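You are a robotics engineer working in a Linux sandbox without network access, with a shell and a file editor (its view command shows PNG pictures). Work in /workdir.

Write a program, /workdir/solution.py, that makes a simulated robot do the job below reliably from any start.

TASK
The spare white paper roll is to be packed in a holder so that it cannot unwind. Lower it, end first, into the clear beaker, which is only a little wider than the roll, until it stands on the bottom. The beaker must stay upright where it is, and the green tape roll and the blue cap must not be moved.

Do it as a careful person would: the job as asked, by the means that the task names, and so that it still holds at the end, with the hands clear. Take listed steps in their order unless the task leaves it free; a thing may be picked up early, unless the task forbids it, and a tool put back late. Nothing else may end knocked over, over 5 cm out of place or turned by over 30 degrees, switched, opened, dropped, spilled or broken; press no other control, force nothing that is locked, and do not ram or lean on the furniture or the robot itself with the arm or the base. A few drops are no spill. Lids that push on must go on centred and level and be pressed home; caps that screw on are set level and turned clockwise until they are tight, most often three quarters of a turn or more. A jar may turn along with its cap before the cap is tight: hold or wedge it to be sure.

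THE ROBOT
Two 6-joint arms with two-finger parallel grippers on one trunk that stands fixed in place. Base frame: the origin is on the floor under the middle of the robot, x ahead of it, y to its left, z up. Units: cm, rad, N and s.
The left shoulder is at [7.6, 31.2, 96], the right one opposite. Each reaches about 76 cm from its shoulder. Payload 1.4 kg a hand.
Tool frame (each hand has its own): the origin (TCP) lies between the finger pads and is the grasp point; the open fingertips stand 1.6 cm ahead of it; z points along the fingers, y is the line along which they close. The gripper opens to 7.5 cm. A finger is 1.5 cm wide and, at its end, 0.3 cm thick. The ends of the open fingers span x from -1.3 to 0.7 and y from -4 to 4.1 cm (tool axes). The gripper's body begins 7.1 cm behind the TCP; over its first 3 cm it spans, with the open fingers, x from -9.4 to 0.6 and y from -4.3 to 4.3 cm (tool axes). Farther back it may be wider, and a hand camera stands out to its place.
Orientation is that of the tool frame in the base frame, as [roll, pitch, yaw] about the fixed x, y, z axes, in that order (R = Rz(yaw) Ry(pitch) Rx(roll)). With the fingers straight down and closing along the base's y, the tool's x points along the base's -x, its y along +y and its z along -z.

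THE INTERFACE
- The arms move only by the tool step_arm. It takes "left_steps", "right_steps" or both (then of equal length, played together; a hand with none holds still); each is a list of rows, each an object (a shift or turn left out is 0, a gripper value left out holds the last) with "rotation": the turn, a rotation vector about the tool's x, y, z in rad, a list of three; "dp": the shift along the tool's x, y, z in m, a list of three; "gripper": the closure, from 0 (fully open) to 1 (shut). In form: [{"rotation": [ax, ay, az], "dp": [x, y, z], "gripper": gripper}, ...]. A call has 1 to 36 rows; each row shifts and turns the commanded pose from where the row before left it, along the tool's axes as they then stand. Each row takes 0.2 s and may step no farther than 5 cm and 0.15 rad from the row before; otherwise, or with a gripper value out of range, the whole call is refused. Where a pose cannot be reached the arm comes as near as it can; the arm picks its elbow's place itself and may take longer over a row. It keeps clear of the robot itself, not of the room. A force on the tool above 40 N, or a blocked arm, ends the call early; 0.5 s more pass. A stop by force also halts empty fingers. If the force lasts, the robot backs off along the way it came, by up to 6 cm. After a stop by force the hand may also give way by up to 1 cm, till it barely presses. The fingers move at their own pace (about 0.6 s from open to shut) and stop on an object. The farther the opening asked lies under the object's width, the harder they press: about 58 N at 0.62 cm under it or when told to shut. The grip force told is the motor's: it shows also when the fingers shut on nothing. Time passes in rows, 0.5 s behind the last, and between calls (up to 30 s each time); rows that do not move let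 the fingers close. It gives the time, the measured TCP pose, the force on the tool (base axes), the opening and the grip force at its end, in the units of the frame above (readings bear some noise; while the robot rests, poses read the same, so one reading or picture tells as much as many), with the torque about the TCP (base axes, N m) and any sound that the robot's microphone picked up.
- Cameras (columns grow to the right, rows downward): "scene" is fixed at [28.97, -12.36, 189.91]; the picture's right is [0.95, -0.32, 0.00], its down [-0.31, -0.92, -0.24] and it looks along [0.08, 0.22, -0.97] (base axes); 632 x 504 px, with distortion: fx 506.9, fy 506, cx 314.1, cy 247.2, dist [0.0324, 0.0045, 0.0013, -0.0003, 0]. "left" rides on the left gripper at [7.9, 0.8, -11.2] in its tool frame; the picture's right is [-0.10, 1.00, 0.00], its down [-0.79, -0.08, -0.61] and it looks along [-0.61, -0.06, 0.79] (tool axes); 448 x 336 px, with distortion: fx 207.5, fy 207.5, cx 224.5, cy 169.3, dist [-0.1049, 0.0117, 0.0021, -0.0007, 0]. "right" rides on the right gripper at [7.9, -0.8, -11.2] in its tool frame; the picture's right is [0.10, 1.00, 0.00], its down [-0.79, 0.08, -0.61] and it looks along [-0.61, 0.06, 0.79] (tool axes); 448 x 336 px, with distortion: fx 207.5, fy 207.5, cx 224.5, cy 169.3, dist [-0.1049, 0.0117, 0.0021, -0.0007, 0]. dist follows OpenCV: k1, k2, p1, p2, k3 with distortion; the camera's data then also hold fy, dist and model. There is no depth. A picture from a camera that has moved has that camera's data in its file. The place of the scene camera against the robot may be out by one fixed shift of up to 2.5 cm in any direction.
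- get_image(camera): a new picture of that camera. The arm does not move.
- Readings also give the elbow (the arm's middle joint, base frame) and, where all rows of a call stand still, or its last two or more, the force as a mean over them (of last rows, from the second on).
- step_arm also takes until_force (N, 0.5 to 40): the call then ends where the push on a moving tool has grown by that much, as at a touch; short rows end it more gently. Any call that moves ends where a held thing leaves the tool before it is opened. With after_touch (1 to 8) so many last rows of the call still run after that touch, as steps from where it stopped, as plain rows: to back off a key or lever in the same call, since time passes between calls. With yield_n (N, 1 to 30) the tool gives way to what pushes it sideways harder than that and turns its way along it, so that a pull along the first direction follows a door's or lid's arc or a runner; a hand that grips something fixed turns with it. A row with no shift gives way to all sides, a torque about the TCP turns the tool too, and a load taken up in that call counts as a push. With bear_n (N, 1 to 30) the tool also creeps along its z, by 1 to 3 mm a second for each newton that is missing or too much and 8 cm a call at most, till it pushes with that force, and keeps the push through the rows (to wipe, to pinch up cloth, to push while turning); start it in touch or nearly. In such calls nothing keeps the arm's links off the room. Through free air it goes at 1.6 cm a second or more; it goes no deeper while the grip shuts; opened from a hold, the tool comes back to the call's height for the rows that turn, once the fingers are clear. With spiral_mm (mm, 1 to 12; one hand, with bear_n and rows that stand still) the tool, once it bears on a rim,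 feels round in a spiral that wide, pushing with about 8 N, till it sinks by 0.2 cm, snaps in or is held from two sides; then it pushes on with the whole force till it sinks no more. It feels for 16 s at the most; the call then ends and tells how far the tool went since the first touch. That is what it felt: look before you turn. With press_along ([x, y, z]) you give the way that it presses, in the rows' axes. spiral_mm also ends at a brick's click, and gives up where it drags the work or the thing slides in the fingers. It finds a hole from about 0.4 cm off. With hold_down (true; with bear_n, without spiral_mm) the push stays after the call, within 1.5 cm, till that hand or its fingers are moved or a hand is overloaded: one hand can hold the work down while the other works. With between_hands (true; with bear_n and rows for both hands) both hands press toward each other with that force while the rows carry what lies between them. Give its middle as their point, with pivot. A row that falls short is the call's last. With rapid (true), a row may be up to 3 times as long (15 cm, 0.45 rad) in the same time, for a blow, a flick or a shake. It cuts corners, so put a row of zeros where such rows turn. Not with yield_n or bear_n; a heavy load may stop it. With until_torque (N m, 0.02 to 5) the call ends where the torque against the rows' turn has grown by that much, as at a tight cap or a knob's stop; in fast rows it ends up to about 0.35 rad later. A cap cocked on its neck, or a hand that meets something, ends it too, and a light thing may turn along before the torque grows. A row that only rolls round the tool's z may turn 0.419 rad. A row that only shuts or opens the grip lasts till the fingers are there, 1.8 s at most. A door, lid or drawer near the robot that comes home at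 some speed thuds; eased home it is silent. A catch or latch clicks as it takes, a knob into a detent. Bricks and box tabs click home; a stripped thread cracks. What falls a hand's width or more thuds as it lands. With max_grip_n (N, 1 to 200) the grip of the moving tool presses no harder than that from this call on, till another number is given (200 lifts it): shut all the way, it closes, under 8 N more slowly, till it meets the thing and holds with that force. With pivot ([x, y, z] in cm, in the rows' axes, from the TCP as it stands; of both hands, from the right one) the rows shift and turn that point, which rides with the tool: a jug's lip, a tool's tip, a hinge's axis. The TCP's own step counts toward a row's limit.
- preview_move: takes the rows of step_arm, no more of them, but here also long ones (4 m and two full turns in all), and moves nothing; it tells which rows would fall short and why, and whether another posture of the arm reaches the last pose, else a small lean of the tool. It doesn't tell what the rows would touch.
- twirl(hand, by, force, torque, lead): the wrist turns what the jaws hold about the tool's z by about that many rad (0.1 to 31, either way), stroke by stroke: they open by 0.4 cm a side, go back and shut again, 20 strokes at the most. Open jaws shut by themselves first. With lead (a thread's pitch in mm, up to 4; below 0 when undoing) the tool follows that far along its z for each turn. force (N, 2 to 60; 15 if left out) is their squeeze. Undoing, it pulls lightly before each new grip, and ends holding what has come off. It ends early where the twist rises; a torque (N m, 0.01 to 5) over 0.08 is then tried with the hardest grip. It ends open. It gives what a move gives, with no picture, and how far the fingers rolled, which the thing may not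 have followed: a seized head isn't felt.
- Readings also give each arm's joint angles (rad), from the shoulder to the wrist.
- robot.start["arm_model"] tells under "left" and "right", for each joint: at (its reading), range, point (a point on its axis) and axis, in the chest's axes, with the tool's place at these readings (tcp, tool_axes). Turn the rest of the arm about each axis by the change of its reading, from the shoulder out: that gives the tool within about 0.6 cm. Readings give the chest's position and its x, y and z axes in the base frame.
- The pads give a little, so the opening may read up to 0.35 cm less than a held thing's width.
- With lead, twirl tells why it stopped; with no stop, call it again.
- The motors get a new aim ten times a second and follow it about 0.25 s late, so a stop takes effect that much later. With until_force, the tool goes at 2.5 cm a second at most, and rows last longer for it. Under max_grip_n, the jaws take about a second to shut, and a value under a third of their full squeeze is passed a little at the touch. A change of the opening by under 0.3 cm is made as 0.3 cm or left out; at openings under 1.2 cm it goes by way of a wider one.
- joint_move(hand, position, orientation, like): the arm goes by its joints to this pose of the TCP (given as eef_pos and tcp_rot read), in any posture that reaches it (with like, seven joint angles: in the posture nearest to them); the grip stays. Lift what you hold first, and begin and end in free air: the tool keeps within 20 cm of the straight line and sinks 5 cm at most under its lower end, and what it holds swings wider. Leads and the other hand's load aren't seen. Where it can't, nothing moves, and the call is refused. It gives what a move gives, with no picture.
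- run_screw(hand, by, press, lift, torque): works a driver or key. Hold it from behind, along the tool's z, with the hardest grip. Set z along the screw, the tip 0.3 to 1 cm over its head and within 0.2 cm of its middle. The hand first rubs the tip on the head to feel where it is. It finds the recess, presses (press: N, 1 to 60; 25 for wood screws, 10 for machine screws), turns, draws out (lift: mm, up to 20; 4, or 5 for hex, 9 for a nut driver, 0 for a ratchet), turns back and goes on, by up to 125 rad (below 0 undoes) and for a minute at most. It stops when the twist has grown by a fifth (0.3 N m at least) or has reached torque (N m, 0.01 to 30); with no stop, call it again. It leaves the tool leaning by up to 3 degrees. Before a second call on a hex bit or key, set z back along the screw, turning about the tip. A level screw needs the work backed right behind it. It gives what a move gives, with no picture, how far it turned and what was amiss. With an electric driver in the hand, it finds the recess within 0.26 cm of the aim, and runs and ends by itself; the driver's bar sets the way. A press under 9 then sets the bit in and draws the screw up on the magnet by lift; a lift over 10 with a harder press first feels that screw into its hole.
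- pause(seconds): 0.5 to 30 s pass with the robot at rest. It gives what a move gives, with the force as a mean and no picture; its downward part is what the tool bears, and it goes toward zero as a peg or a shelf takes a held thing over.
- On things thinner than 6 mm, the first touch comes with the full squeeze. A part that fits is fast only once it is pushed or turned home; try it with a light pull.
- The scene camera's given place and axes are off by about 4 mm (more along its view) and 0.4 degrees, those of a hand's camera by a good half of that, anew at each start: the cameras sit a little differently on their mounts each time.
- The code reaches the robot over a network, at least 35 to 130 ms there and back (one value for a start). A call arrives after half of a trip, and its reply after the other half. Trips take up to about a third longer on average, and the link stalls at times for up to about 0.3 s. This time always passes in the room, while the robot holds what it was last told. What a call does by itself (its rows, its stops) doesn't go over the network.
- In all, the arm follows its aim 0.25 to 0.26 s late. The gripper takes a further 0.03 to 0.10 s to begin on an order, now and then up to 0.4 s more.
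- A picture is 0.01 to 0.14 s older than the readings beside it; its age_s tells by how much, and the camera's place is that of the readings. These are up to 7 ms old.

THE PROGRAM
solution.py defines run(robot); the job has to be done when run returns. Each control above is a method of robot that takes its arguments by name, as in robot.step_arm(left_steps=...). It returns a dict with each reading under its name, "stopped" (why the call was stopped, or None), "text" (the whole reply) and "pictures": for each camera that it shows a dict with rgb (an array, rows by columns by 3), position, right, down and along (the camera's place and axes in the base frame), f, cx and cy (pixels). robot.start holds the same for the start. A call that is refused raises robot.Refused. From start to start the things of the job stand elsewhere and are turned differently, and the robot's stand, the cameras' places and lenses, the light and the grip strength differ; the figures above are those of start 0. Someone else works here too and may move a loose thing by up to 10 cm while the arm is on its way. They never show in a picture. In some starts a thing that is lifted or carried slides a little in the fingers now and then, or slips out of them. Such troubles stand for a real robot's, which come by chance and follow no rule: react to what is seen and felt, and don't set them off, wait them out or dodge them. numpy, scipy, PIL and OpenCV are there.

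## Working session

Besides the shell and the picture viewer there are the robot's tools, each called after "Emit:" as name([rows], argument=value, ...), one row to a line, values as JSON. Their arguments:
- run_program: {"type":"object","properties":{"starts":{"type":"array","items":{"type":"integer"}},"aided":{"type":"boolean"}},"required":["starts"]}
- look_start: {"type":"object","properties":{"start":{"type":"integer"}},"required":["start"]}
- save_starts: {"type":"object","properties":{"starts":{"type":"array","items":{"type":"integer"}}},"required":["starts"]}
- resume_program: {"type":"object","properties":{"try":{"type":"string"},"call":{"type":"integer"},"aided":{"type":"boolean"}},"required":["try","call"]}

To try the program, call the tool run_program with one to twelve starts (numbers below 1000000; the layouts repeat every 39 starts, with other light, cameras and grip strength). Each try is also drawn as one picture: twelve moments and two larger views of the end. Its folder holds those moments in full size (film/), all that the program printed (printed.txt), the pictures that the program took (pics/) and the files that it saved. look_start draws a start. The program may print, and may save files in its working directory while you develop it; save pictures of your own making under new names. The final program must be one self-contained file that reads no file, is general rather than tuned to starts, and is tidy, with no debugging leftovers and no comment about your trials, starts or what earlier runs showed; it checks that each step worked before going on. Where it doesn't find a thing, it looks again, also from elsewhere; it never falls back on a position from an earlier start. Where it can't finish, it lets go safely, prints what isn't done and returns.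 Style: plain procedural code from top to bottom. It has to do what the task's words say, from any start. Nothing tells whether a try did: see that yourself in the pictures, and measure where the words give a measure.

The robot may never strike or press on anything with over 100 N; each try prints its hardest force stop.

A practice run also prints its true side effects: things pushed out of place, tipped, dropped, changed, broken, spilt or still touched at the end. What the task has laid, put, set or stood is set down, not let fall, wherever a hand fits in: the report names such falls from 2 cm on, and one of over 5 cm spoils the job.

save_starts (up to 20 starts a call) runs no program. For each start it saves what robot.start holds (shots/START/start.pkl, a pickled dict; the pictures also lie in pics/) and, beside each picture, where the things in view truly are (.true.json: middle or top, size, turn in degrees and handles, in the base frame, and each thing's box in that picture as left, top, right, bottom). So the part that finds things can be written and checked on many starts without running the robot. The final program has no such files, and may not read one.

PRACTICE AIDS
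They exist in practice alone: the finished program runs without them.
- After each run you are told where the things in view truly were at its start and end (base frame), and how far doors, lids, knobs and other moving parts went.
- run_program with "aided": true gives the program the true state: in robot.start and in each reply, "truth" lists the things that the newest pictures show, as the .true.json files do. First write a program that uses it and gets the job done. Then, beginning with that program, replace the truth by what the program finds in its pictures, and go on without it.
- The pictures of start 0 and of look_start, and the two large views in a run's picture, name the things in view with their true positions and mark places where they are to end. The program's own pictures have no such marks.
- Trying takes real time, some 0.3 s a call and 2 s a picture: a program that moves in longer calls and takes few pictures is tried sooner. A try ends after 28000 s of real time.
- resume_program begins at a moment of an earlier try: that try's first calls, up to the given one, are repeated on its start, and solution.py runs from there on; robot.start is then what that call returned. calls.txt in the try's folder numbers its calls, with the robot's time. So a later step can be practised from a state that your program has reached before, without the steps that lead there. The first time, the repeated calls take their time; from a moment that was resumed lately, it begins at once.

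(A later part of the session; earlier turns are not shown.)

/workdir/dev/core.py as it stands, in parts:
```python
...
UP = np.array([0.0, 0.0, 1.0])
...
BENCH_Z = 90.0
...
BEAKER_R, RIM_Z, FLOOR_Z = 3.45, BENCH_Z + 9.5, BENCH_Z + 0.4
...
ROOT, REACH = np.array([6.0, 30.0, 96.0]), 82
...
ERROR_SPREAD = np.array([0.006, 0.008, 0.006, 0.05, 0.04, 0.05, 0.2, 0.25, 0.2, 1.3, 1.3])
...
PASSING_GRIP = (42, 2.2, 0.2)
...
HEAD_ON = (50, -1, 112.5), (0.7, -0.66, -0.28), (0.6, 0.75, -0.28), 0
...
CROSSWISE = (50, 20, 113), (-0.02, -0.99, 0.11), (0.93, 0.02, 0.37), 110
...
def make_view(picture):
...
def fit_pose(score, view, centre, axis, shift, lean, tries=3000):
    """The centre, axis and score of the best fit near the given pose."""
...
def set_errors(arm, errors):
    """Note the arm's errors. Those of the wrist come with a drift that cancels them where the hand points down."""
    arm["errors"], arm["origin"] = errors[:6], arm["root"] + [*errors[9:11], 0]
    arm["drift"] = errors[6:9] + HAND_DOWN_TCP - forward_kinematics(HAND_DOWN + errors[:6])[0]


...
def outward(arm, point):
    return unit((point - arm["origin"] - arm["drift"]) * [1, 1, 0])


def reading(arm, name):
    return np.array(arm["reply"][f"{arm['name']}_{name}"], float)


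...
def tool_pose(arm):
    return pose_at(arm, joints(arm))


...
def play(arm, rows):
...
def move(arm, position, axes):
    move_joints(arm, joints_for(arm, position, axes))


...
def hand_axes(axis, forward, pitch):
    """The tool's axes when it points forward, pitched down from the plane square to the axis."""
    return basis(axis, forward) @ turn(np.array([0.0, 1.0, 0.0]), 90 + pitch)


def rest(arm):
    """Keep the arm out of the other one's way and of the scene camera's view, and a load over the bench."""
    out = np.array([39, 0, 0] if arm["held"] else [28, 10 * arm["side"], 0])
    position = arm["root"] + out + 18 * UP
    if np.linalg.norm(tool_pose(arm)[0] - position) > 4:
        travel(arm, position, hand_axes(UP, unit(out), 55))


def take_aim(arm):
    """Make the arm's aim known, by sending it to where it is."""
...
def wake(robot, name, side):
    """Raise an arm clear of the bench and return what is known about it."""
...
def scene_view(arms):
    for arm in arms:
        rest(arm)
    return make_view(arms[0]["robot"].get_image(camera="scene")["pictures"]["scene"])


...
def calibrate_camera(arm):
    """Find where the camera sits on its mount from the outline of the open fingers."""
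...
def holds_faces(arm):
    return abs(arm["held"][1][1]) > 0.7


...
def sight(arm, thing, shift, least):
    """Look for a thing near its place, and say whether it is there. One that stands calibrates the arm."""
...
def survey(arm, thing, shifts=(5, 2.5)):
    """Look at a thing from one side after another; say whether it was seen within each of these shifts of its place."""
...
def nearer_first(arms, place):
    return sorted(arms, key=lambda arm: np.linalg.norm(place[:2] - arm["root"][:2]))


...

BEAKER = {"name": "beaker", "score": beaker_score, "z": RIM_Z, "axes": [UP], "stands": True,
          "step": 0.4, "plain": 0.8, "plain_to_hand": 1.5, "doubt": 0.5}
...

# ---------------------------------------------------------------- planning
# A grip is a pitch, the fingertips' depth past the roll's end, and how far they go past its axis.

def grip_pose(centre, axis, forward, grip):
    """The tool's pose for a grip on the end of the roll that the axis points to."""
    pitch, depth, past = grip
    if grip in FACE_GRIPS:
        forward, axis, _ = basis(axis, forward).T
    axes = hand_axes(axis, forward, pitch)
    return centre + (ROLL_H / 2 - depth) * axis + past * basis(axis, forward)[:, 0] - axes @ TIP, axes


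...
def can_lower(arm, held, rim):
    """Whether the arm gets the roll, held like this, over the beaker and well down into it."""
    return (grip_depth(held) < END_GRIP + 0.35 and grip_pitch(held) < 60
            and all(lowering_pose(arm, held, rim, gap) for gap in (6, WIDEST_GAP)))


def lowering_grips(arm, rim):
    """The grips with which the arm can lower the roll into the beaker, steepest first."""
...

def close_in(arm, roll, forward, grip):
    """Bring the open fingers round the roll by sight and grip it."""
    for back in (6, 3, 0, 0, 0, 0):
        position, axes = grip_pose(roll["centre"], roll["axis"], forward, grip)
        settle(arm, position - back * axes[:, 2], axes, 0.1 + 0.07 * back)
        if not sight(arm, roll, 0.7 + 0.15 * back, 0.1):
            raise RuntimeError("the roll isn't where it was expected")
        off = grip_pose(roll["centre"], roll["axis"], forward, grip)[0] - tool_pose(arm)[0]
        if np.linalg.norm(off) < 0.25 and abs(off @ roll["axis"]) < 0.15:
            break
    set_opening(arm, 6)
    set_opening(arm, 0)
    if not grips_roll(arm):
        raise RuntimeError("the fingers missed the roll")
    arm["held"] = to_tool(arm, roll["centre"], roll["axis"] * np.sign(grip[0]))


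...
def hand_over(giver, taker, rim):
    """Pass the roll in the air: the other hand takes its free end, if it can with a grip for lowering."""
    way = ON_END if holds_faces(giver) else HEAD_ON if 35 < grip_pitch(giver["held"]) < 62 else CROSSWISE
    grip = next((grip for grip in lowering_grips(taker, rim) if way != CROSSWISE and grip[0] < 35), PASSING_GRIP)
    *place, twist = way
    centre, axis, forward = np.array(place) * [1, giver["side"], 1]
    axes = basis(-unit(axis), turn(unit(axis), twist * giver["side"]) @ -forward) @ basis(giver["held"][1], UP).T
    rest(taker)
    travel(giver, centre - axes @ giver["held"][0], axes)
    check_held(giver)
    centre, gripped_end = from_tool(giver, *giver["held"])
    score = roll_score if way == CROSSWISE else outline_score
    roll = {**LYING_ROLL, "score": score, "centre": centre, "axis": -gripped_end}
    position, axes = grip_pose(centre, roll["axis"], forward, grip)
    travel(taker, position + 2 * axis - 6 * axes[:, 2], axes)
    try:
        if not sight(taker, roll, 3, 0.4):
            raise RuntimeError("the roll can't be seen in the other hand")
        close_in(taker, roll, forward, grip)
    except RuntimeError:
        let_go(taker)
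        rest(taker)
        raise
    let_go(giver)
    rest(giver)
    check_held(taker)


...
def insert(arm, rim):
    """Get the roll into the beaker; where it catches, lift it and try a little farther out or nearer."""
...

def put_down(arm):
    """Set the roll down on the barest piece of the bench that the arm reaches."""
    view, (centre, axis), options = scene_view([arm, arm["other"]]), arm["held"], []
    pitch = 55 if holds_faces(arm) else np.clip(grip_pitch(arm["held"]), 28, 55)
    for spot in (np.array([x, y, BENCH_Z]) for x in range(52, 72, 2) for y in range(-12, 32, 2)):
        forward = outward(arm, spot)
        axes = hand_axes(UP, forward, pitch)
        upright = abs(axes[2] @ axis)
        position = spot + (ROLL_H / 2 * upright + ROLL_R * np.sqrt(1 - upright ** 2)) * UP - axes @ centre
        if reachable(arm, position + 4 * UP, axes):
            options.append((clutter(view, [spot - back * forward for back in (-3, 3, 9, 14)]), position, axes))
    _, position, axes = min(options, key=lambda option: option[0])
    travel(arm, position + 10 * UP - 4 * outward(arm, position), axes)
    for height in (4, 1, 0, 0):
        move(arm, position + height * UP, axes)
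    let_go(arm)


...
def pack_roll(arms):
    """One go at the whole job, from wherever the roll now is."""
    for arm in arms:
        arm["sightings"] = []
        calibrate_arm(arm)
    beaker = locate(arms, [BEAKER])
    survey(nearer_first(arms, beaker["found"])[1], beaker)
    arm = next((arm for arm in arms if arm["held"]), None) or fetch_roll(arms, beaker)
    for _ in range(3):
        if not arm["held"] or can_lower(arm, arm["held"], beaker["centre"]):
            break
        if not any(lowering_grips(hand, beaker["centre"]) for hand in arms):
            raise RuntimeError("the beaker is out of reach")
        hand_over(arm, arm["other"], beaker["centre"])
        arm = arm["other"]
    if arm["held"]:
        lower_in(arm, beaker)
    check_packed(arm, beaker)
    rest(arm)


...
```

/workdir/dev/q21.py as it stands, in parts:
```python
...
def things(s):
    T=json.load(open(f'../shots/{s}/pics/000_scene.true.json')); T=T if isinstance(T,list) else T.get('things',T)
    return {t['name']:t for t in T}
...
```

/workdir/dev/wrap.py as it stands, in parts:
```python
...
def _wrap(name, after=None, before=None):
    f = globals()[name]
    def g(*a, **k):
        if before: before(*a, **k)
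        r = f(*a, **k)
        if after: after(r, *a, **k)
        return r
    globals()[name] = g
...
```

```bash
cd /workdir/dev && cat > q45.py <<'E'
import sys,pickle,glob; sys.path.insert(0,'.')
from core import *
from multiprocessing import Pool
def items():
    out=[]
    for r in sorted(sum([glob.glob(f'../runs/{p}*/log.pkl') for p in ('013','014','016','018','019','023','028','029')],[])):
        for i,e in enumerate(pickle.load(open(r,'rb'))):
            if e['kind']=='roll_score' and e.get('prior') and e['held'] is None and np.ndim(e['prior'][2])==0 and abs(e['prior'][2]-1.6)<.01: out.append((r.split('/')[-2],i,e))
    return out
def job(it):
    n,i,e=it; v=make_view(e['pic']); v['position'],v['axes']=e['pos'],e['axes']
    f=fit_pose(outline_score,v,*e['fit'][:2],.5,.03,600)
    return round(float(f[2]),2),n,i
if __name__=='__main__':
    with Pool(2) as p: R=sorted(p.map(job,items(),1))
    print(len(R),R[:14])
E
python3 q45.py
```

```text
92 [(0.16, '023_start3', 33), (0.59, '016_start7', 27), (0.68, '016_start7', 11), (0.84, '018_start3', 18), (0.85, '019_start3', 17), (0.92, '019_start42', 17), (0.93, '019_start52', 17), (0.93, '029_start80', 17), (0.95, '029_start59', 17), (0.98, '018_start30', 18), (0.98, '019_start53', 17), (1.02, '029_start71', 11), (1.04, '029_start79', 18), (1.05, '018_start14', 18)]
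```

```bash
cd /workdir/dev && python3 - <<'E'
import sys,pickle; sys.path.insert(0,'.')
from core import *
L=pickle.load(open('../runs/023_start3/log.pkl','rb'))
for i in range(26,40):
    e=L[i]
    if e['kind']=='roll_score' and e.get('prior'):
        v=make_view(e['pic']); v['position'],v['axes']=e['pos'],e['axes']
        print(i,e['cam'],e['prior'][2],e['held'] is not None,[round(float(fit_pose(s,v,*e['fit'][:2],.5,.03,600)[2]),2) for s in (outline_score,roll_score)])
E
python3 - <<'E'
s=open('/workdir/dev/core.py').read()
def rep(a,b):
    global s
    assert s.count(a)==1,(s.count(a),a)
    s=s.replace(a,b)
rep("sight(arm, roll, 0.7 + 0.15 * back, 0.1)","sight(arm, roll, 0.7 + 0.15 * back, 0.1 + 0.045 * back)")
rep('''    grip = next((grip for grip in lowering_grips(taker, rim) if way != CROSSWISE and grip[0] < 35), PASSING_GRIP)
''','''    grips = [grip for grip in lowering_grips(taker, rim) if grip[0] < 35 and (way == HEAD_ON or grip[2] > 0)]
    grip = grips[0] if grips and way != CROSSWISE else PASSING_GRIP
''')
rep('''    survey(nearer_first(arms, beaker["found"])[1], beaker)
''','''    near, far = nearer_first(arms, beaker["found"])
    if not (near["held"] and can_lower(near, near["held"], beaker["centre"])):
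        survey(far, beaker)
''')
open('/workdir/dev/core.py','w').write(s)
E
```

```text
27 left 1.5999999999999999 False [1.49, 1.98]
28 left 1.15 False [1.45, 1.96]
29 left 0.7 False [1.24, 1.81]
30 left [1.2, 0.1, 1.2] True [1.35, 1.97]
31 left [1.2, 0.1, 1.2] True [1.48, 2.09]
32 right 3 False [0.38, 0.93]
33 right 1.5999999999999999 False [0.16, 0.55]
34 right 1.15 False [0.16, 0.34]
35 right 0.7 False [0.31, 0.31]
36 right 0.7 False [0.3, 0.3]
37 right [1.2, 0.1, 1.2] True [0.7, 0.7]
38 right [1.2, 0.1, 1.2] True [0.85, 0.85]
39 left 3 False [1.68, 1.82]
```

```bash
cd /workdir/dev && python3 - <<'E'
from q21 import things
for k,t in things(9).items(): print(k,t)
E
sed -n '/^def wake/,/^# ---/p;/^def withdraw/,$p' core.py
```

```text
paper roll {'name': 'paper roll', 'centre': [60.8, 15.7, 92.8], 'size': [5.5, 5.5, 5.7], 'yaw': 52.0, 'tilt': 0, 'foot_top_z': [90.0, 95.7], 'box': [233, 202, 263, 237]}
lab beaker {'name': 'lab beaker', 'centre': [64.7, 1.8, 94.7], 'size': [7.5, 7.1, 9.5], 'yaw': 55.0, 'tilt': 0, 'foot_top_z': [90.0, 99.5], 'box': [299, 175, 336, 223]}
insulating tape {'name': 'insulating tape', 'centre': [79.7, 28.8, 90.9], 'size': [6.2, 6.2, 1.9], 'yaw': -172.0, 'tilt': 0, 'foot_top_z': [90.0, 91.9], 'box': [175, 119, 207, 149]}
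cap {'name': 'cap', 'centre': [63.0, 26.3, 91.3], 'size': [4.7, 4.7, 2.6], 'yaw': -90.0, 'tilt': 0, 'foot_top_z': [90.0, 92.6], 'box': [184, 197, 210, 223]}
blue crate {'name': 'blue crate', 'centre': [60.6, -43.5, 95.2], 'size': [30.0, 40.0, 14.8], 'yaw': -90.0, 'tilt': 0, 'foot_top_z': [87.8, 102.6], 'box': [462, 115, 640, 337]}
def wake(robot, name, side):
    """Raise an arm clear of the bench and return what is known about it."""
    arm = {"robot": robot, "name": name, "side": side, "root": ROOT * [1, side, 1],
           "reply": robot.start, "sightings": [], "slack": 0.0, "held": None}
    set_errors(arm, 0 * ERROR_SPREAD)
    position, axes = tool_pose(arm)
    view = make_view(robot.start["pictures"][name])
    arm["camera"] = axes.T @ (view["position"] - position), view["axes"] @ axes
    rise = max(100.5 - position[2], 0)
    count = int(rise / 2.5) + 1
    play(arm, [{"dp": (axes.T @ UP * rise / count / 100).tolist(), "gripper": 0}] * count)
    take_aim(arm)
    move(arm, position * [1, 1, 0] + 113 * UP, hand_axes(UP, outward(arm, position), 60))
    rest(arm)
    calibrate_camera(arm)
    return arm


# ---------------------------------------------------------------- looking
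def withdraw(arms):
    """Take both hands clear of the bench; one that still has the roll keeps it."""
    for arm in arms:
        play(arm, [{}])
        if not (arm["held"] and grips_roll(arm)):
            arm["held"] = None
            set_opening(arm, 7.5)
        rise_clear(arm)
        take_aim(arm)
        rest(arm)


def fetch_roll(arms, beaker):
    """Pick the roll up from the bench, unless it is in the beaker; return the arm that was used."""
    view = scene_view(arms)
    roll = locate(arms, [STANDING_ROLL, LYING_ROLL])
    near, far = nearer_first(arms, roll["found"])
    if np.linalg.norm((roll["centre"] - beaker["centre"])[:2]) < 3:
        return near
    for arm in (near, far):
        plan = (arm is near or survey(arm, roll)) and plan_pick(arm, roll, beaker["centre"], view)
        if plan:
            pick(arm, roll, *plan)
            return arm
    raise RuntimeError("the roll can't be reached")


def pack_roll(arms):
    """One go at the whole job, from wherever the roll now is."""
    for arm in arms:
        arm["sightings"] = []
        calibrate_arm(arm)
    beaker = locate(arms, [BEAKER])
    near, far = nearer_first(arms, beaker["found"])
    if not (near["held"] and can_lower(near, near["held"], beaker["centre"])):
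        survey(far, beaker)
    arm = next((arm for arm in arms if arm["held"]), None) or fetch_roll(arms, beaker)
    for _ in range(3):
        if not arm["held"] or can_lower(arm, arm["held"], beaker["centre"]):
            break
        if not any(lowering_grips(hand, beaker["centre"]) for hand in arms):
            raise RuntimeError("the beaker is out of reach")
        hand_over(arm, arm["other"], beaker["centre"])
        arm = arm["other"]
    if arm["held"]:
        lower_in(arm, beaker)
    check_packed(arm, beaker)
    rest(arm)


def run(robot):
    arms = [wake(robot, "left", 1), wake(robot, "right", -1)]
    arms[0]["other"], arms[1]["other"] = arms[::-1]
    for _ in range(ATTEMPTS):
        try:
            pack_roll(arms)
            print("Done: the roll stands on the bottom of the beaker.")
            return
        except (RuntimeError, robot.Refused) as trouble:
            print(f"Trouble: {trouble}.")
            withdraw(arms)
    for arm in arms:
        if arm["held"]:
            put_down(arm)
    withdraw(arms)
    print("Not done: the roll doesn't stand in the beaker.")
```

```bash
cd /workdir/dev && python3 - <<'E'
s=open('core.py').read()
def rep(a,b):
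    global s
    assert s.count(a)==1,(s.count(a),a)
    s=s.replace(a,b)
i=s.index('def wake('); j=s.index('# ---------------------------------------------------------------- looking')
s=s[:i]+'''def new_arm(robot, name, side):
    """What is known about an arm before it has moved."""
    arm = {"robot": robot, "name": name, "side": side, "root": ROOT * [1, side, 1],
           "reply": robot.start, "sightings": [], "slack": 0.0, "held": None}
    set_errors(arm, 0 * ERROR_SPREAD)
    position, axes = tool_pose(arm)
    view = make_view(robot.start["pictures"][name])
    arm["camera"] = axes.T @ (view["position"] - position), view["axes"] @ axes
    return arm


'''+s[j:]
rep('''def close_in(arm, roll, forward, grip):
''','''def wake(arms):
    """Raise the hands straight up, bring them to rest and calibrate their cameras."""
    for arm in arms:
        position, axes = tool_pose(arm)
        rise = max(RIM_Z + 1 - position[2], 0)
        count = int(rise / 2.5) + 1
        play(arm, [{"dp": (axes.T @ UP * rise / count / 100).tolist(), "gripper": 0}] * count)
        take_aim(arm)
        move(arm, position * [1, 1, 0] + (BENCH_Z + 23) * UP, hand_axes(UP, outward(arm, position), 60))
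        rest(arm)
        calibrate_camera(arm)


def close_in(arm, roll, forward, grip):
''')
rep('''def put_down(arm):
    """Set the roll down on the barest piece of the bench that the arm reaches."""
    view, (centre, axis), options = scene_view([arm, arm["other"]]), arm["held"], []
''','''def holder(arms):
    return next((arm for arm in arms if arm["held"]), None)


def put_down(arms):
    """Set the roll down on the barest piece of the bench that the arm reaches."""
    arm, view, options = holder(arms), scene_view(arms), []
    centre, axis = arm["held"]
''')
rep('''next((arm for arm in arms if arm["held"]), None) or fetch''','''holder(arms) or fetch''')
i=s.index('def run(robot):')
s=s[:i]+'''def attempt(step, arms, times=1):
    """Try a step up to so many times, and say whether it went through."""
    for _ in range(times):
        try:
            step(arms)
            return True
        except (RuntimeError, arms[0]["robot"].Refused) as trouble:
            print(f"Trouble: {trouble}.")
    return False


def run(robot):
    arms = [new_arm(robot, "left", 1), new_arm(robot, "right", -1)]
    arms[0]["other"], arms[1]["other"] = arms[::-1]
    if attempt(wake, arms, 3):
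        for _ in range(ATTEMPTS):
            if attempt(pack_roll, arms):
                print("Done: the roll stands on the bottom of the beaker.")
                return
            attempt(withdraw, arms, 3)
        if holder(arms):
            attempt(put_down, arms)
            attempt(withdraw, arms, 3)
    print("Not done: the roll doesn't stand in the beaker.")
'''
open('core.py','w').write(s)
E
cat > inj3.py <<'E'

# ---- fault injection: give up with the roll in the hand
ATTEMPTS = 1
def lower_in(arm, beaker): raise RuntimeError("injected")
_ho = hand_over
def hand_over(giver, taker, rim):
    if holds_faces(giver): raise RuntimeError("injected")
    return _ho(giver, taker, rim)
E
cat core.py wrap.py inj3.py > ../solution.py; cd ..; python3 -c "import solution"; awk 'length>120' dev/core.py; python3 -m pyflakes dev/core.py 2>&1 | head
```

```text
python3.13: No module named pyflakes
```

Emit:
run_program(starts=[156,168,157], aided=true)

```text
start 156: the program ran to its end; ended at 235 s after 86 calls; force stops 0; side effects: none; picture: runs/034_start156/film.png
truly, at the start (base frame, cm): paper roll middle [59.7, 26.0, 92.8], turned -17.0 degrees; lab beaker middle [51.4, 14.1, 94.7], turned -42.0 degrees; insulating tape middle [65.8, 38.9, 90.9], turned 159.0 degrees; cap middle [58.0, 40.0, 91.3], turned -90.0 degrees; blue crate middle [55.5, -53.5, 95.2], turned -90.0 degrees
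truly, at the end (base frame, cm): paper roll middle [64.3, 25.8, 92.8], turned -16.0 degrees; lab beaker middle [51.4, 14.1, 94.7], turned -42.0 degrees; insulating tape middle [65.8, 38.9, 90.9], turned 159.0 degrees; cap middle [58.0, 40.0, 91.3], turned -90.0 degrees; blue crate middle [55.5, -53.5, 95.2], turned -90.0 degrees
  !! not seen beaker (2.5, 1.5) # 5
  plan (array([ 1.  , -0.05,  0.  ]), (42, 1.2, 0.2))
== close_in 169.7 (42, 1.2, 0.2)
Trouble: injected.
Not done: the roll doesn't stand in the beaker.

start 168: the program ran to its end; ended at 329 s after 112 calls; force stops 0; side effects: none; picture: runs/034_start168/film.png
truly, at the start (base frame, cm): paper roll middle [61.0, 14.4, 92.8], turned -151.0 degrees; lab beaker middle [78.0, -4.1, 94.7], turned -27.0 degrees; insulating tape middle [78.5, 9.8, 90.9], turned -14.0 degrees; cap middle [73.0, 21.5, 91.3], turned -90.0 degrees
truly, at the end (base frame, cm): paper roll middle [67.4, -2.6, 92.8], turned -21.0 degrees; lab beaker middle [78.0, -4.1, 94.7], turned -27.0 degrees; insulating tape middle [78.5, 9.8, 90.9], turned -14.0 degrees; cap middle [73.0, 21.5, 91.3], turned -90.0 degrees; blue crate middle [60.5, -63.5, 95.2], turned -90.0 degrees
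  plan (array([ 0.96, -0.28,  0.  ]), (50, 2.5, 0.2))
== close_in 175.9 (50, 2.5, 0.2)
== close_in 226.8 (4, 1.2, 0.2)
Trouble: injected.
Not done: the roll doesn't stand in the beaker.

start 157: the program ran to its end; ended at 324 s after 107 calls; force stops 0; side effects: none; picture: runs/034_start157/film.png
truly, at the start (base frame, cm): paper roll middle [68.6, 13.3, 92.8], turned 155.0 degrees; lab beaker middle [69.1, -7.9, 94.7], turned -24.0 degrees; insulating tape middle [74.9, 22.5, 90.9], turned -165.0 degrees; cap middle [73.5, 31.5, 91.3], turned -90.0 degrees; blue crate middle [60.5, -53.5, 95.2], turned -90.0 degrees
truly, at the end (base frame, cm): paper roll middle [65.8, 1.7, 92.8], turned 38.0 degrees; lab beaker middle [69.1, -7.9, 94.7], turned -24.0 degrees; insulating tape middle [74.9, 22.5, 90.9], turned -165.0 degrees; cap middle [73.5, 31.5, 91.3], turned -90.0 degrees; blue crate middle [60.5, -53.5, 95.2], turned -90.0 degrees
  plan (array([ 0.97, -0.26,  0.  ]), (41, 2.2, 0.2))
== close_in 165.8 (41, 2.2, 0.2)
== close_in 219.2 (26, 1.2, 0.2)
Trouble: injected.
Not done: the roll doesn't stand in the beaker.
```

Emit:
resume_program(try="030_start81", call=76, aided=true)

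```text
start 81: the program ran to its end; ended at 507 s after 92 calls; force stops 0; side effects: none; picture: runs/035_start81/film.png
truly, at the start (base frame, cm): paper roll middle [50.7, 15.8, 92.8], turned -145.0 degrees; lab beaker middle [69.4, 3.3, 94.7], turned 62.0 degrees; insulating tape middle [73.8, 31.9, 90.9], turned 117.0 degrees; cap middle [58.0, 31.8, 91.3], turned -90.0 degrees; blue crate middle [55.5, -48.5, 95.2], turned -90.0 degrees
truly, at the end (base frame, cm): paper roll middle [64.3, 23.3, 92.8], turned -6.0 degrees; lab beaker middle [69.4, 3.3, 94.7], turned 62.0 degrees; insulating tape middle [73.8, 31.9, 90.9], turned 117.0 degrees; cap middle [58.0, 31.8, 91.3], turned -90.0 degrees; blue crate middle [55.5, -48.5, 95.2], turned -90.0 degrees
  plan (array([ 0.97, -0.23,  0.  ]), (45, 3.3, -0.8))
== close_in 425.4 (45, 3.3, -0.8)
Trouble: injected.
Not done: the roll doesn't stand in the beaker.
```

```bash
cd /workdir/dev && python3 - <<'E'
import ast,re
src=open('core.py').read(); t=ast.parse(src)
names=[n.name for n in t.body if isinstance(n,ast.FunctionDef)]
for n in t.body:
    if isinstance(n,ast.Assign):
        for x in ast.walk(n.targets[0]):
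            if isinstance(x,ast.Name): names.append(x.id)
for n in names:
    c=len(re.findall(r'\b'+n+r'\b',src))
    if c<2: print('unused',n)
for f in [n for n in t.body if isinstance(n,ast.FunctionDef)]:
    st={x.id for x in ast.walk(f) if isinstance(x,ast.Name) and isinstance(x.ctx,ast.Store)}|{a.arg for a in f.args.args}
    ld={x.id for x in ast.walk(f) if isinstance(x,ast.Name) and isinstance(x.ctx,ast.Load)}
    if st-ld-{'_'}: print(f.name,st-ld)
print(len(src.split('\n')))
E
sed -n 1,58p core.py
```

```text
unused run
952
"""Lower the paper roll, end first, into the beaker.

Lengths are in cm, the hand's pitch (below level) in degrees, joint angles in rad.
"""
from itertools import product

import cv2
import numpy as np
from scipy.optimize import least_squares
from scipy.spatial.transform import Rotation

UP = np.array([0.0, 0.0, 1.0])

# The things of the job.
BENCH_Z = 90.0
ROLL_R, ROLL_H = 2.75, 5.7
BEAKER_R, RIM_Z, FLOOR_Z = 3.45, BENCH_Z + 9.5, BENCH_Z + 0.4

# The arm: link lengths, joint limits and the angle by which friction holds each joint back.
ROOT, REACH = np.array([6.0, 30.0, 96.0]), 82
UPPER_ARM, FOREARM, WRIST, ELBOW_STRAIGHT = 26.4, 25.22, 7.4, 0.2402
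WRIST_TO_TCP = np.array([4.4, 0.0, 16.63])
LOWEST = np.array([-2.0, -1.53, 0.4, -1.53, -1.53, -2.05])
HIGHEST = np.array([2.0, 2.05, 3.05, 1.53, 1.53, 2.05])
FRICTION = np.array([5, 11, 5.5, 5, 4, 5]) / 1000
CLOSE_ENOUGH = np.array([1.5, 1.2, 2, 3, 5, 8]) / 1000
SWING_PLAY = 0.0027
# The turns of the joints that bend the elbow and keep the hand on its line.
BENDING = np.array([0, -0.49, 1, -0.51, 0, 0])
# How far the true arm may lie from its readings: in each joint, at the tool with the hand pointing down,
# and as a whole against the scene camera.
ERROR_SPREAD = np.array([0.006, 0.008, 0.006, 0.05, 0.04, 0.05, 0.2, 0.25, 0.2, 1.3, 1.3])
HAND_DOWN, HAND_DOWN_TCP = np.array([0, 0.14, 2.06, 0.94, 0, 0]), np.array([24.4, 0.0, -7.35])

# The hand, in the tool frame: the fingertips' corner, an open finger's outline, and balls round its parts.
TIP = np.array([0.55, 0.0, 1.6])
FINGER_EDGES = [[(0.55, 4.13, 1.4), (0.83, 4.34, -1.2), (1.02, 4.85, -3.0), (1.18, 5.33, -4.6)],
                [(-0.94, 3.75, 1.2), (-3.2, 3.75, -2.0)]]
FINGER_UNDERSIDE = np.array([TIP, (0.8, 0.0, -0.8)])
HAND_BALLS = np.array([(0, y * s, z, r) for s in (-1, 1) for y, z, r in
                       ((3.9, 1, 0.8), (4.2, -2, 1.3), (4.8, -5.5, 1.6), (2, -8, 1.5))]
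                      + [(5, 0, -14, 2), (-4.4, 0, -19, 4), (8.3, 0, -12, 2.2)])

# The fingers don't fit into the beaker beside the roll, so they hold it by its very end and stop just over the rim.
END_GRIP, RIM_GAP, WIDEST_GAP = 1.2, 0.4, 2.4
CARRYING_GRIPS = [(50, 2.5, 0.2), (45, 2.5, 0.2), (41, 2.2, 0.2), (37, 1.7, 0.2), (32, 1.7, 0.2), (26, 1.5, 0.2)]
PASSING_GRIP = (42, 2.2, 0.2)
# A roll that lies is taken by its two faces or else, from above, by its wall.
FACE_GRIPS = [(50, 3.3, 0.4), (42, 3.1, 0.4), (35, 2.7, 0.4), (29, 1.9, 0.4), (45, 3.3, -0.8), (36, 2.8, -0.7)]
WALL_GRIPS = [(-25, 3.1, 1.2), (-35, 3.1, 1.2), (-45, 3.1, 1.2), (-55, 3.5, 0.4)]
# Where the left hand passes the roll on: its centre, its free end, the taker's direction and the giver's turn round it.
HEAD_ON = (50, -1, 112.5), (0.7, -0.66, -0.28), (0.6, 0.75, -0.28), 0
ON_END = (49, -5, 114.5), (-0.62, 0.05, 0.78), (0.29, 0.94, 0.17), 32
CROSSWISE = (50, 20, 113), (-0.02, -0.99, 0.11), (0.93, 0.02, 0.37), 110
# The bench's extent in x and y, as a whole and in patches that a hand's camera takes in.
BENCH = (35, 95), (-40, 56)
PATCHES = [((x, x + 15), (y, y + 15)) for y in (-8, 6, 20, -22, 34) for x in (58, 44, 72)]
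CLEAR_Z = RIM_Z + 3
```

```bash
cd /workdir/dev && python3 - <<'E'
s=open('core.py').read()
def rep(a,b):
    global s
    assert s.count(a)==1,(s.count(a),a)
    s=s.replace(a,b)
rep('''"""Lower the paper roll, end first, into the beaker.

Lengths''','''"""Lower the paper roll, end first, into the beaker.

The beaker and the roll are found by fitting their outlines to the scene picture. Close looks with the hands' cameras
confirm them and show how far each arm lies from its readings. One hand picks the roll up and, where the reach calls
for it, passes it to the other. The roll is lowered until the fingers are at the rim, slides the rest of the way, and
is checked by sight. After any trouble the hands withdraw and the job is taken up from wherever the roll then is.

Lengths''')
rep('''# The fingers don't fit into the beaker beside the roll, so they hold it by its very end and stop just over the rim.
END_GRIP, RIM_GAP, WIDEST_GAP = 1.2, 0.4, 2.4
CARRYING''','''# The fingers don't fit into the beaker beside the roll, so they hold it by its very end and stop just over the rim.
END_GRIP, RIM_GAP, WIDEST_GAP = 1.2, 0.4, 2.4
# A grip is a pitch, the fingertips' depth past the roll's end, and how far they go past its axis.
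CARRYING''')
rep('''# ---------------------------------------------------------------- planning
# A grip is a pitch, the fingertips' depth past the roll's end, and how far they go past its axis.

''','''# ---------------------------------------------------------------- planning

''')
rep('''# The bench's extent in x''','''
# The bench's extent in x''')
rep('''BEAKER = {"name"''','''# The kinds of things: how each is scored, its height and possible axes, the step of the search, the scores at which it
# counts as seen by the scene camera and by a hand's, and the doubt about the place where it was first found.
BEAKER = {"name"''')
rep('''    """The tool's pose for a grip on the end of the roll that the axis points to."""''','''    """The tool's pose for a grip on the end of the roll that the axis points to, or on both its faces."""''')
open('core.py','w').write(s)
E
awk 'length>120' core.py; cp core.py core_v8.py; cp core.py ../solution.py; cd ..; python3 -c "import solution"
```

```text
(no output)
```

Emit:
run_program(starts=[1014,1015,1016,1017,1018,1019,1020,1021,1022,1023,1024,1025])

```text
start 1014: the program ran to its end; ended at 219 s after 76 calls; force stops 0; side effects: none; picture: runs/036_start1014/film.png
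truly, at the start (base frame, cm): paper roll middle [59.7, 26.0, 92.8], turned -17.0 degrees; lab beaker middle [51.4, 14.1, 94.7], turned -42.0 degrees; insulating tape middle [65.8, 38.9, 90.9], turned 159.0 degrees; cap middle [58.0, 40.0, 91.3], turned -90.0 degrees; blue crate middle [55.5, -53.5, 95.2], turned -90.0 degrees
truly, at the end (base frame, cm): paper roll middle [51.5, 14.0, 93.2], turned -32.0 degrees; lab beaker middle [51.4, 14.1, 94.7], turned -42.0 degrees; insulating tape middle [65.8, 38.9, 90.9], turned 159.0 degrees; cap middle [58.0, 40.0, 91.3], turned -90.0 degrees; blue crate middle [55.5, -53.5, 95.2], turned -90.0 degrees
Done: the roll stands on the bottom of the beaker.

start 1015: the program ran to its end; ended at 327 s after 104 calls; force stops 0; side effects: none; picture: runs/036_start1015/film.png
truly, at the start (base frame, cm): paper roll middle [68.6, 13.3, 92.8], turned 155.0 degrees; lab beaker middle [69.1, -7.9, 94.7], turned -24.0 degrees; insulating tape middle [74.9, 22.5, 90.9], turned -165.0 degrees; cap middle [73.5, 31.5, 91.3], turned -90.0 degrees; blue crate middle [60.5, -53.5, 95.2], turned -90.0 degrees
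truly, at the end (base frame, cm): paper roll middle [69.0, -8.1, 93.2], turned 29.0 degrees; lab beaker middle [69.1, -7.9, 94.7], turned -24.0 degrees; insulating tape middle [74.9, 22.5, 90.9], turned -165.0 degrees; cap middle [73.5, 31.5, 91.3], turned -90.0 degrees; blue crate middle [60.5, -53.5, 95.2], turned -90.0 degrees
Done: the roll stands on the bottom of the beaker.

start 1016: the program ran to its end; ended at 312 s after 106 calls; force stops 0; side effects: none; picture: runs/036_start1016/film.png
truly, at the start (base frame, cm): paper roll middle [55.2, 20.2, 92.8], turned 53.0 degrees; lab beaker middle [64.2, 1.2, 94.7], turned 41.0 degrees; insulating tape middle [76.2, 29.3, 90.9], turned -66.0 degrees; cap middle [54.6, 36.5, 91.3], turned -90.0 degrees; blue crate middle [60.5, -48.5, 95.2], turned -90.0 degrees
truly, at the end (base frame, cm): paper roll middle [64.6, 1.4, 93.2], turned 145.0 degrees; lab beaker middle [64.2, 1.2, 94.7], turned 41.0 degrees; insulating tape middle [76.2, 29.3, 90.9], turned -66.0 degrees; cap middle [54.6, 36.5, 91.3], turned -90.0 degrees; blue crate middle [60.5, -48.5, 95.2], turned -90.0 degrees
Done: the roll stands on the bottom of the beaker.

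start 1017: the program ran to its end; ended at 339 s after 113 calls; force stops 0; side effects: none; picture: runs/036_start1017/film.png
truly, at the start (base frame, cm): paper roll middle [50.7, 15.8, 92.8], turned -145.0 degrees; lab beaker middle [69.4, 3.3, 94.7], turned 62.0 degrees; insulating tape middle [73.8, 31.9, 90.9], turned 117.0 degrees; cap middle [58.0, 31.8, 91.3], turned -90.0 degrees; blue crate middle [55.5, -48.5, 95.2], turned -90.0 degrees
truly, at the end (base frame, cm): paper roll middle [70.3, 4.1, 93.2], turned -32.0 degrees; lab beaker middle [70.2, 3.7, 94.7], turned 47.0 degrees; insulating tape middle [73.8, 31.9, 90.9], turned 117.0 degrees; cap middle [58.0, 31.8, 91.3], turned -90.0 degrees; blue crate middle [55.5, -48.5, 95.2], turned -90.0 degrees
Done: the roll stands on the bottom of the beaker.

start 1018: the program ran to its end; ended at 226 s after 81 calls; force stops 0; side effects: none; picture: runs/036_start1018/film.png
truly, at the start (base frame, cm): paper roll middle [57.1, 34.0, 92.8], turned 52.0 degrees; lab beaker middle [54.9, 16.1, 94.7], turned 179.0 degrees; insulating tape middle [73.6, 26.3, 90.9], turned -96.0 degrees; cap middle [58.0, 45.0, 91.3], turned -90.0 degrees; blue crate middle [55.5, -48.5, 95.2], turned -90.0 degrees
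truly, at the end (base frame, cm): paper roll middle [54.6, 16.2, 93.2], turned 32.0 degrees; lab beaker middle [54.9, 16.1, 94.7], turned 179.0 degrees; insulating tape middle [73.6, 26.3, 90.9], turned -96.0 degrees; cap middle [58.0, 45.0, 91.3], turned -90.0 degrees; blue crate middle [55.5, -48.5, 95.2], turned -90.0 degrees
Done: the roll stands on the bottom of the beaker.

start 1019: the program ran to its end; ended at 691 s after 217 calls; force stops 0; side effects: none; picture: runs/036_start1019/film.png
truly, at the start (base frame, cm): paper roll middle [56.8, 10.0, 92.8], turned 115.0 degrees; lab beaker middle [63.0, -2.4, 94.7], turned -171.0 degrees; insulating tape middle [80.8, 14.9, 90.9], turned -134.0 degrees; cap middle [63.0, 24.3, 91.3], turned -90.0 degrees; blue crate middle [60.5, -43.5, 95.2], turned -90.0 degrees
truly, at the end (base frame, cm): paper roll middle [62.8, -2.6, 93.2], turned 72.0 degrees; lab beaker middle [63.0, -2.4, 94.7], turned -171.0 degrees; insulating tape middle [80.8, 14.9, 90.9], turned -134.0 degrees; cap middle [63.0, 24.3, 91.3], turned -90.0 degrees; blue crate middle [60.5, -43.5, 95.2], turned -90.0 degrees
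Trouble: the left arm was stopped: stopped in row 7 (left hand): the held thing left the tool; the commanded pose is now the measured one.
Trouble: the left arm was stopped: stopped in row 7 (left hand): the held thing left the tool; the commanded pose is now the measured one.
Done: the roll stands on the bottom of the beaker.

start 1020: the program ran to its end; ended at 318 s after 105 calls; force stops 0; side effects: none; picture: runs/036_start1020/film.png
truly, at the start (base frame, cm): paper roll middle [57.4, 24.4, 92.8], turned 58.0 degrees; lab beaker middle [66.2, -2.9, 94.7], turned -34.0 degrees; insulating tape middle [74.9, 21.8, 90.9], turned 27.0 degrees; cap middle [67.0, 36.5, 91.3], turned -90.0 degrees; blue crate middle [55.5, -48.5, 95.2], turned -90.0 degrees
truly, at the end (base frame, cm): paper roll middle [66.4, -3.1, 93.2], turned 138.0 degrees; lab beaker middle [66.2, -2.9, 94.7], turned -34.0 degrees; insulating tape middle [74.9, 21.8, 90.9], turned 27.0 degrees; cap middle [67.0, 36.5, 91.3], turned -90.0 degrees; blue crate middle [55.5, -48.5, 95.2], turned -90.0 degrees
Done: the roll stands on the bottom of the beaker.

start 1021: the program ran to its end; ended at 320 s after 103 calls; force stops 0; side effects: none; picture: runs/036_start1021/film.png
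truly, at the start (base frame, cm): paper roll middle [69.5, 15.9, 92.8], turned -2.0 degrees; lab beaker middle [58.2, -3.0, 94.7], turned 10.0 degrees; insulating tape middle [74.2, 2.6, 90.9], turned 149.0 degrees; cap middle [63.0, 15.6, 91.3], turned -90.0 degrees; blue crate middle [60.5, -53.5, 95.2], turned -90.0 degrees
truly, at the end (base frame, cm): paper roll middle [58.5, -3.2, 93.2], turned -164.0 degrees; lab beaker middle [58.2, -3.0, 94.7], turned 10.0 degrees; insulating tape middle [74.2, 2.6, 90.9], turned 149.0 degrees; cap middle [63.0, 15.6, 91.3], turned -90.0 degrees; blue crate middle [60.5, -53.5, 95.2], turned -90.0 degrees
Done: the roll stands on the bottom of the beaker.

start 1022: the program ran to its end; ended at 385 s after 124 calls; force stops 0; side effects: none; picture: runs/036_start1022/film.png
truly, at the start (base frame, cm): paper roll middle [51.6, 33.7, 92.8], turned 116.0 degrees; lab beaker middle [49.3, 2.9, 94.7], turned -116.0 degrees; insulating tape middle [58.2, 22.9, 90.9], turned -95.0 degrees; cap middle [51.0, 41.5, 91.3], turned -90.0 degrees; blue crate middle [55.5, -43.5, 95.2], turned -90.0 degrees
truly, at the end (base frame, cm): paper roll middle [49.2, 2.7, 93.2], turned 83.0 degrees; lab beaker middle [49.1, 2.8, 94.7], turned -111.0 degrees; insulating tape middle [58.2, 22.9, 90.9], turned -95.0 degrees; cap middle [51.0, 41.5, 91.3], turned -90.0 degrees; blue crate middle [55.5, -43.5, 95.2], turned -90.0 degrees
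Trouble: the left arm was stopped: stopped in row 6 (left hand): the held thing left the tool; the commanded pose is now the measured one.
Done: the roll stands on the bottom of the beaker.

start 1023: the program ran to its end; ended at 309 s after 101 calls; force stops 0; side effects: none; picture: runs/036_start1023/film.png
truly, at the start (base frame, cm): paper roll middle [60.8, 15.7, 92.8], turned 52.0 degrees; lab beaker middle [64.7, 1.8, 94.7], turned 55.0 degrees; insulating tape middle [79.7, 28.8, 90.9], turned -172.0 degrees; cap middle [63.0, 26.3, 91.3], turned -90.0 degrees; blue crate middle [60.6, -43.5, 95.2], turned -90.0 degrees
truly, at the end (base frame, cm): paper roll middle [64.8, 2.0, 93.2], turned 144.0 degrees; lab beaker middle [64.7, 1.8, 94.7], turned 55.0 degrees; insulating tape middle [79.7, 28.8, 90.9], turned -172.0 degrees; cap middle [63.0, 26.3, 91.3], turned -90.0 degrees; blue crate middle [60.6, -43.5, 95.2], turned -90.0 degrees
Done: the roll stands on the bottom of the beaker.

start 1024: the program ran to its end; ended at 391 s after 124 calls; force stops 0; side effects: none; picture: runs/036_start1024/film.png
truly, at the start (base frame, cm): paper roll middle [52.8, 24.9, 92.8], turned 8.0 degrees; lab beaker middle [49.4, -4.3, 94.7], turned 154.0 degrees; insulating tape middle [71.2, 15.8, 90.9], turned 158.0 degrees; cap middle [58.0, 33.2, 91.3], turned -90.0 degrees; blue crate middle [55.5, -48.5, 95.2], turned -90.0 degrees
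truly, at the end (base frame, cm): paper roll middle [49.0, -4.6, 93.2], turned -29.0 degrees; lab beaker middle [49.3, -4.4, 94.7], turned 154.0 degrees; insulating tape middle [71.2, 15.8, 90.9], turned 158.0 degrees; cap middle [58.0, 33.2, 91.3], turned -90.0 degrees; blue crate middle [55.5, -48.5, 95.2], turned -90.0 degrees
Trouble: the left arm was stopped: stopped in row 6 (left hand): the held thing left the tool; the commanded pose is now the measured one.
Done: the roll stands on the bottom of the beaker.

start 1025: the program ran to its end; ended at 335 s after 108 calls; force stops 0; side effects: none; picture: runs/036_start1025/film.png
truly, at the start (base frame, cm): paper roll middle [65.1, 12.1, 92.8], turned -41.0 degrees; lab beaker middle [71.3, -11.2, 94.7], turned -62.0 degrees; insulating tape middle [77.5, 12.4, 90.9], turned -87.0 degrees; cap middle [68.0, 21.2, 91.3], turned -90.0 degrees
truly, at the end (base frame, cm): paper roll middle [71.1, -11.3, 93.2], turned -140.0 degrees; lab beaker middle [71.3, -11.2, 94.7], turned -62.0 degrees; insulating tape middle [77.5, 12.4, 90.9], turned -87.0 degrees; cap middle [68.0, 21.2, 91.3], turned -90.0 degrees
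Done: the roll stands on the bottom of the beaker.
```

```bash
cd /workdir && ls runs/036_start1017/pics | grep -v json | tr '\n' ' '; tail -42 runs/036_start1017/calls.txt | tr '\n' ';'; cat dev/bmove.py
```

```text
000_left.png 000_right.png 000_scene.png 008_left.png 016_right.png 017_scene.png 024_left.png 028_left.png 040_right.png 044_right.png 051_scene.png 052_scene.png 056_left.png 060_left.png 065_left.png 068_left.png 071_left.png 076_left.png 080_left.png 084_right.png 086_right.png 088_right.png 092_right.png 103_right.png 107_right.png 111_right.png 115_right.png 134_right.png 137_right.png 72 229.7 s step_arm;73 231.7 s step_arm;74 233.6 s step_arm;75 241.4 s step_arm;76 242.6 s step_arm;77 250.4 s step_arm;78 251.4 s step_arm;79 251.5 s get_image;80 257.6 s step_arm;81 262.4 s step_arm;82 262.4 s get_image;83 269.1 s step_arm;84 272.7 s step_arm;85 272.8 s get_image;86 279.3 s step_arm;87 280.2 s step_arm;88 281.2 s step_arm;89 281.3 s get_image;90 285.2 s step_arm;91 286.5 s step_arm;92 287.7 s step_arm;93 288.9 s step_arm;94 290.2 s step_arm;95 291.4 s step_arm;96 292.6 s step_arm;97 293.8 s step_arm;98 294.7 s step_arm;99 295.7 s step_arm;100 296.9 s step_arm;101 298.1 s step_arm;102 299.9 s step_arm;103 301.1 s step_arm;104 304.1 s step_arm;105 307.0 s step_arm;106 307.1 s get_image;107 313.8 s step_arm;108 318.4 s step_arm;109 318.5 s get_image;110 328.3 s step_arm;111 329.7 s step_arm;112 337.5 s step_arm;113 338.6 s step_arm;import pickle,glob,sys,re,numpy as np
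for r in sorted(sum([glob.glob(f'/workdir/runs/{p}*/log.pkl') for p in sys.argv[1:]],[])):
    L=pickle.load(open(r,'rb'))
    B=[(k,e['kind'],np.array(e['truth']['lab beaker']['centre'])) for k,e in enumerate(L) if 'lab beaker' in e['truth']]
    rel=[b for b in B if b[1]=='none']
    if not rel: continue
    t=[l for l in open(r.replace('log.pkl','out.txt')) if 'RELEASE' in l][-1].strip()
    s=[l for l in open(r.replace('log.pkl','out.txt')).read().split('RELEASE')[0].split('\n') if 'settle' in l][-1]
    print(r.split('/')[-2],'before %.1f after %.1f'%(np.linalg.norm(rel[-1][2]-B[0][2]),np.linalg.norm(B[-1][2]-rel[-1][2])),t[8:],s[s.find('F ['):])
```

View /workdir/runs/036_start1017/film.png

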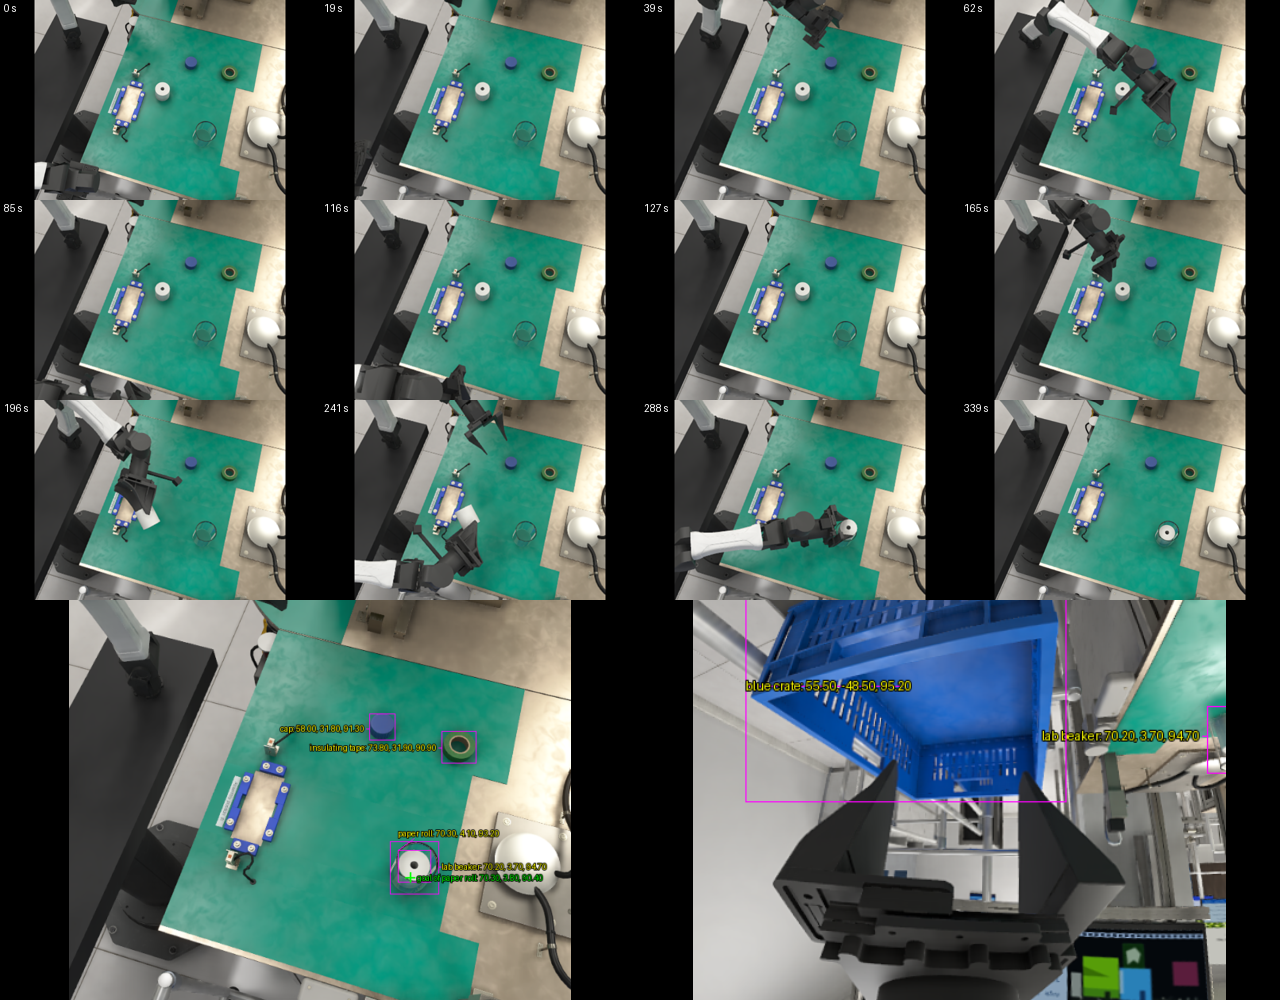

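```bash
cd /workdir/dev && cat > inj4.py <<'E'

# ---- trace the descent
def _trace(tag, arm):
    if "truth" not in arm["robot"].start or not _S.get("tracing"): return
    T = {t["name"]: t for t in arm["robot"].get_image(camera=arm["name"])["truth"]}
    b, r = T.get("lab beaker"), T.get("paper roll")
    print("  TRACE", tag, "beaker", b and (b["centre"], b["yaw"], b["tilt"]), "roll", r and (r["centre"], r["tilt"]), "tool", tool_pose(arm)[0], "F", reading(arm, "force"))
_wrap("descend", None, lambda *a: _S.update(tracing=True))
_wrap("check_packed", None, lambda *a: _S.update(tracing=False))
_wrap("move_joints", lambda r, arm, *a: _trace("move", arm))
_wrap("set_opening", lambda r, arm, w: _trace("open %s" % w, arm))
E
cat core.py wrap.py inj4.py > ../solution.py; cd ..; python3 -c "import solution"
```

```text
(no output)
```

Emit:
run_program(starts=[1017,42], aided=true)

```text
start 1017: the program ran to its end; ended at 331 s after 123 calls; force stops 0; side effects: none; picture: runs/037_start1017/film.png
truly, at the start (base frame, cm): paper roll middle [50.7, 15.8, 92.8], turned -145.0 degrees; lab beaker middle [69.4, 3.3, 94.7], turned 62.0 degrees; insulating tape middle [73.8, 31.9, 90.9], turned 117.0 degrees; cap middle [58.0, 31.8, 91.3], turned -90.0 degrees; blue crate middle [55.5, -48.5, 95.2], turned -90.0 degrees
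truly, at the end (base frame, cm): paper roll middle [69.5, 3.6, 93.2], turned -26.0 degrees; lab beaker middle [69.4, 3.3, 94.7], turned 62.0 degrees; insulating tape middle [73.8, 31.9, 90.9], turned 117.0 degrees; cap middle [58.0, 31.8, 91.3], turned -90.0 degrees; blue crate middle [55.5, -48.5, 95.2], turned -90.0 degrees
  plan (array([ 0.95, -0.3 ,  0.  ]), (50, 2.5, 0.2))
== close_in 171.0 (50, 2.5, 0.2)
== close_in 217.4 (12, 1.2, 0.2)
  RELEASE roll-rim [-0.09  0.12 -1.37] tilts 179 0 fall 4.9 meant [-0.    0.08 -1.38] depth 1.17
Done: the roll stands on the bottom of the beaker.

start 42: the program ran to its end; ended at 326 s after 120 calls; force stops 0; side effects: none; picture: runs/037_start42/film.png
truly, at the start (base frame, cm): paper roll middle [50.7, 15.8, 92.8], turned -145.0 degrees; lab beaker middle [69.4, 3.3, 94.7], turned 62.0 degrees; insulating tape middle [73.8, 31.9, 90.9], turned 117.0 degrees; cap middle [58.0, 31.8, 91.3], turned -90.0 degrees; blue crate middle [55.5, -48.5, 95.2], turned -90.0 degrees
truly, at the end (base frame, cm): paper roll middle [69.6, 3.7, 93.2], turned -26.0 degrees; lab beaker middle [69.4, 3.3, 94.7], turned 62.0 degrees; insulating tape middle [73.8, 31.9, 90.9], turned 117.0 degrees; cap middle [58.0, 31.8, 91.3], turned -90.0 degrees; blue crate middle [55.5, -48.5, 95.2], turned -90.0 degrees
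  plan (array([ 0.95, -0.3 ,  0.  ]), (50, 2.5, 0.2))
== close_in 168.5 (50, 2.5, 0.2)
== close_in 212.4 (12, 1.2, 0.2)
  RELEASE roll-rim [ 0.11  0.22 -1.47] tilts 179 0 fall 4.8 meant [ 0.07  0.2  -1.39] depth 1.14
Done: the roll stands on the bottom of the beaker.
```

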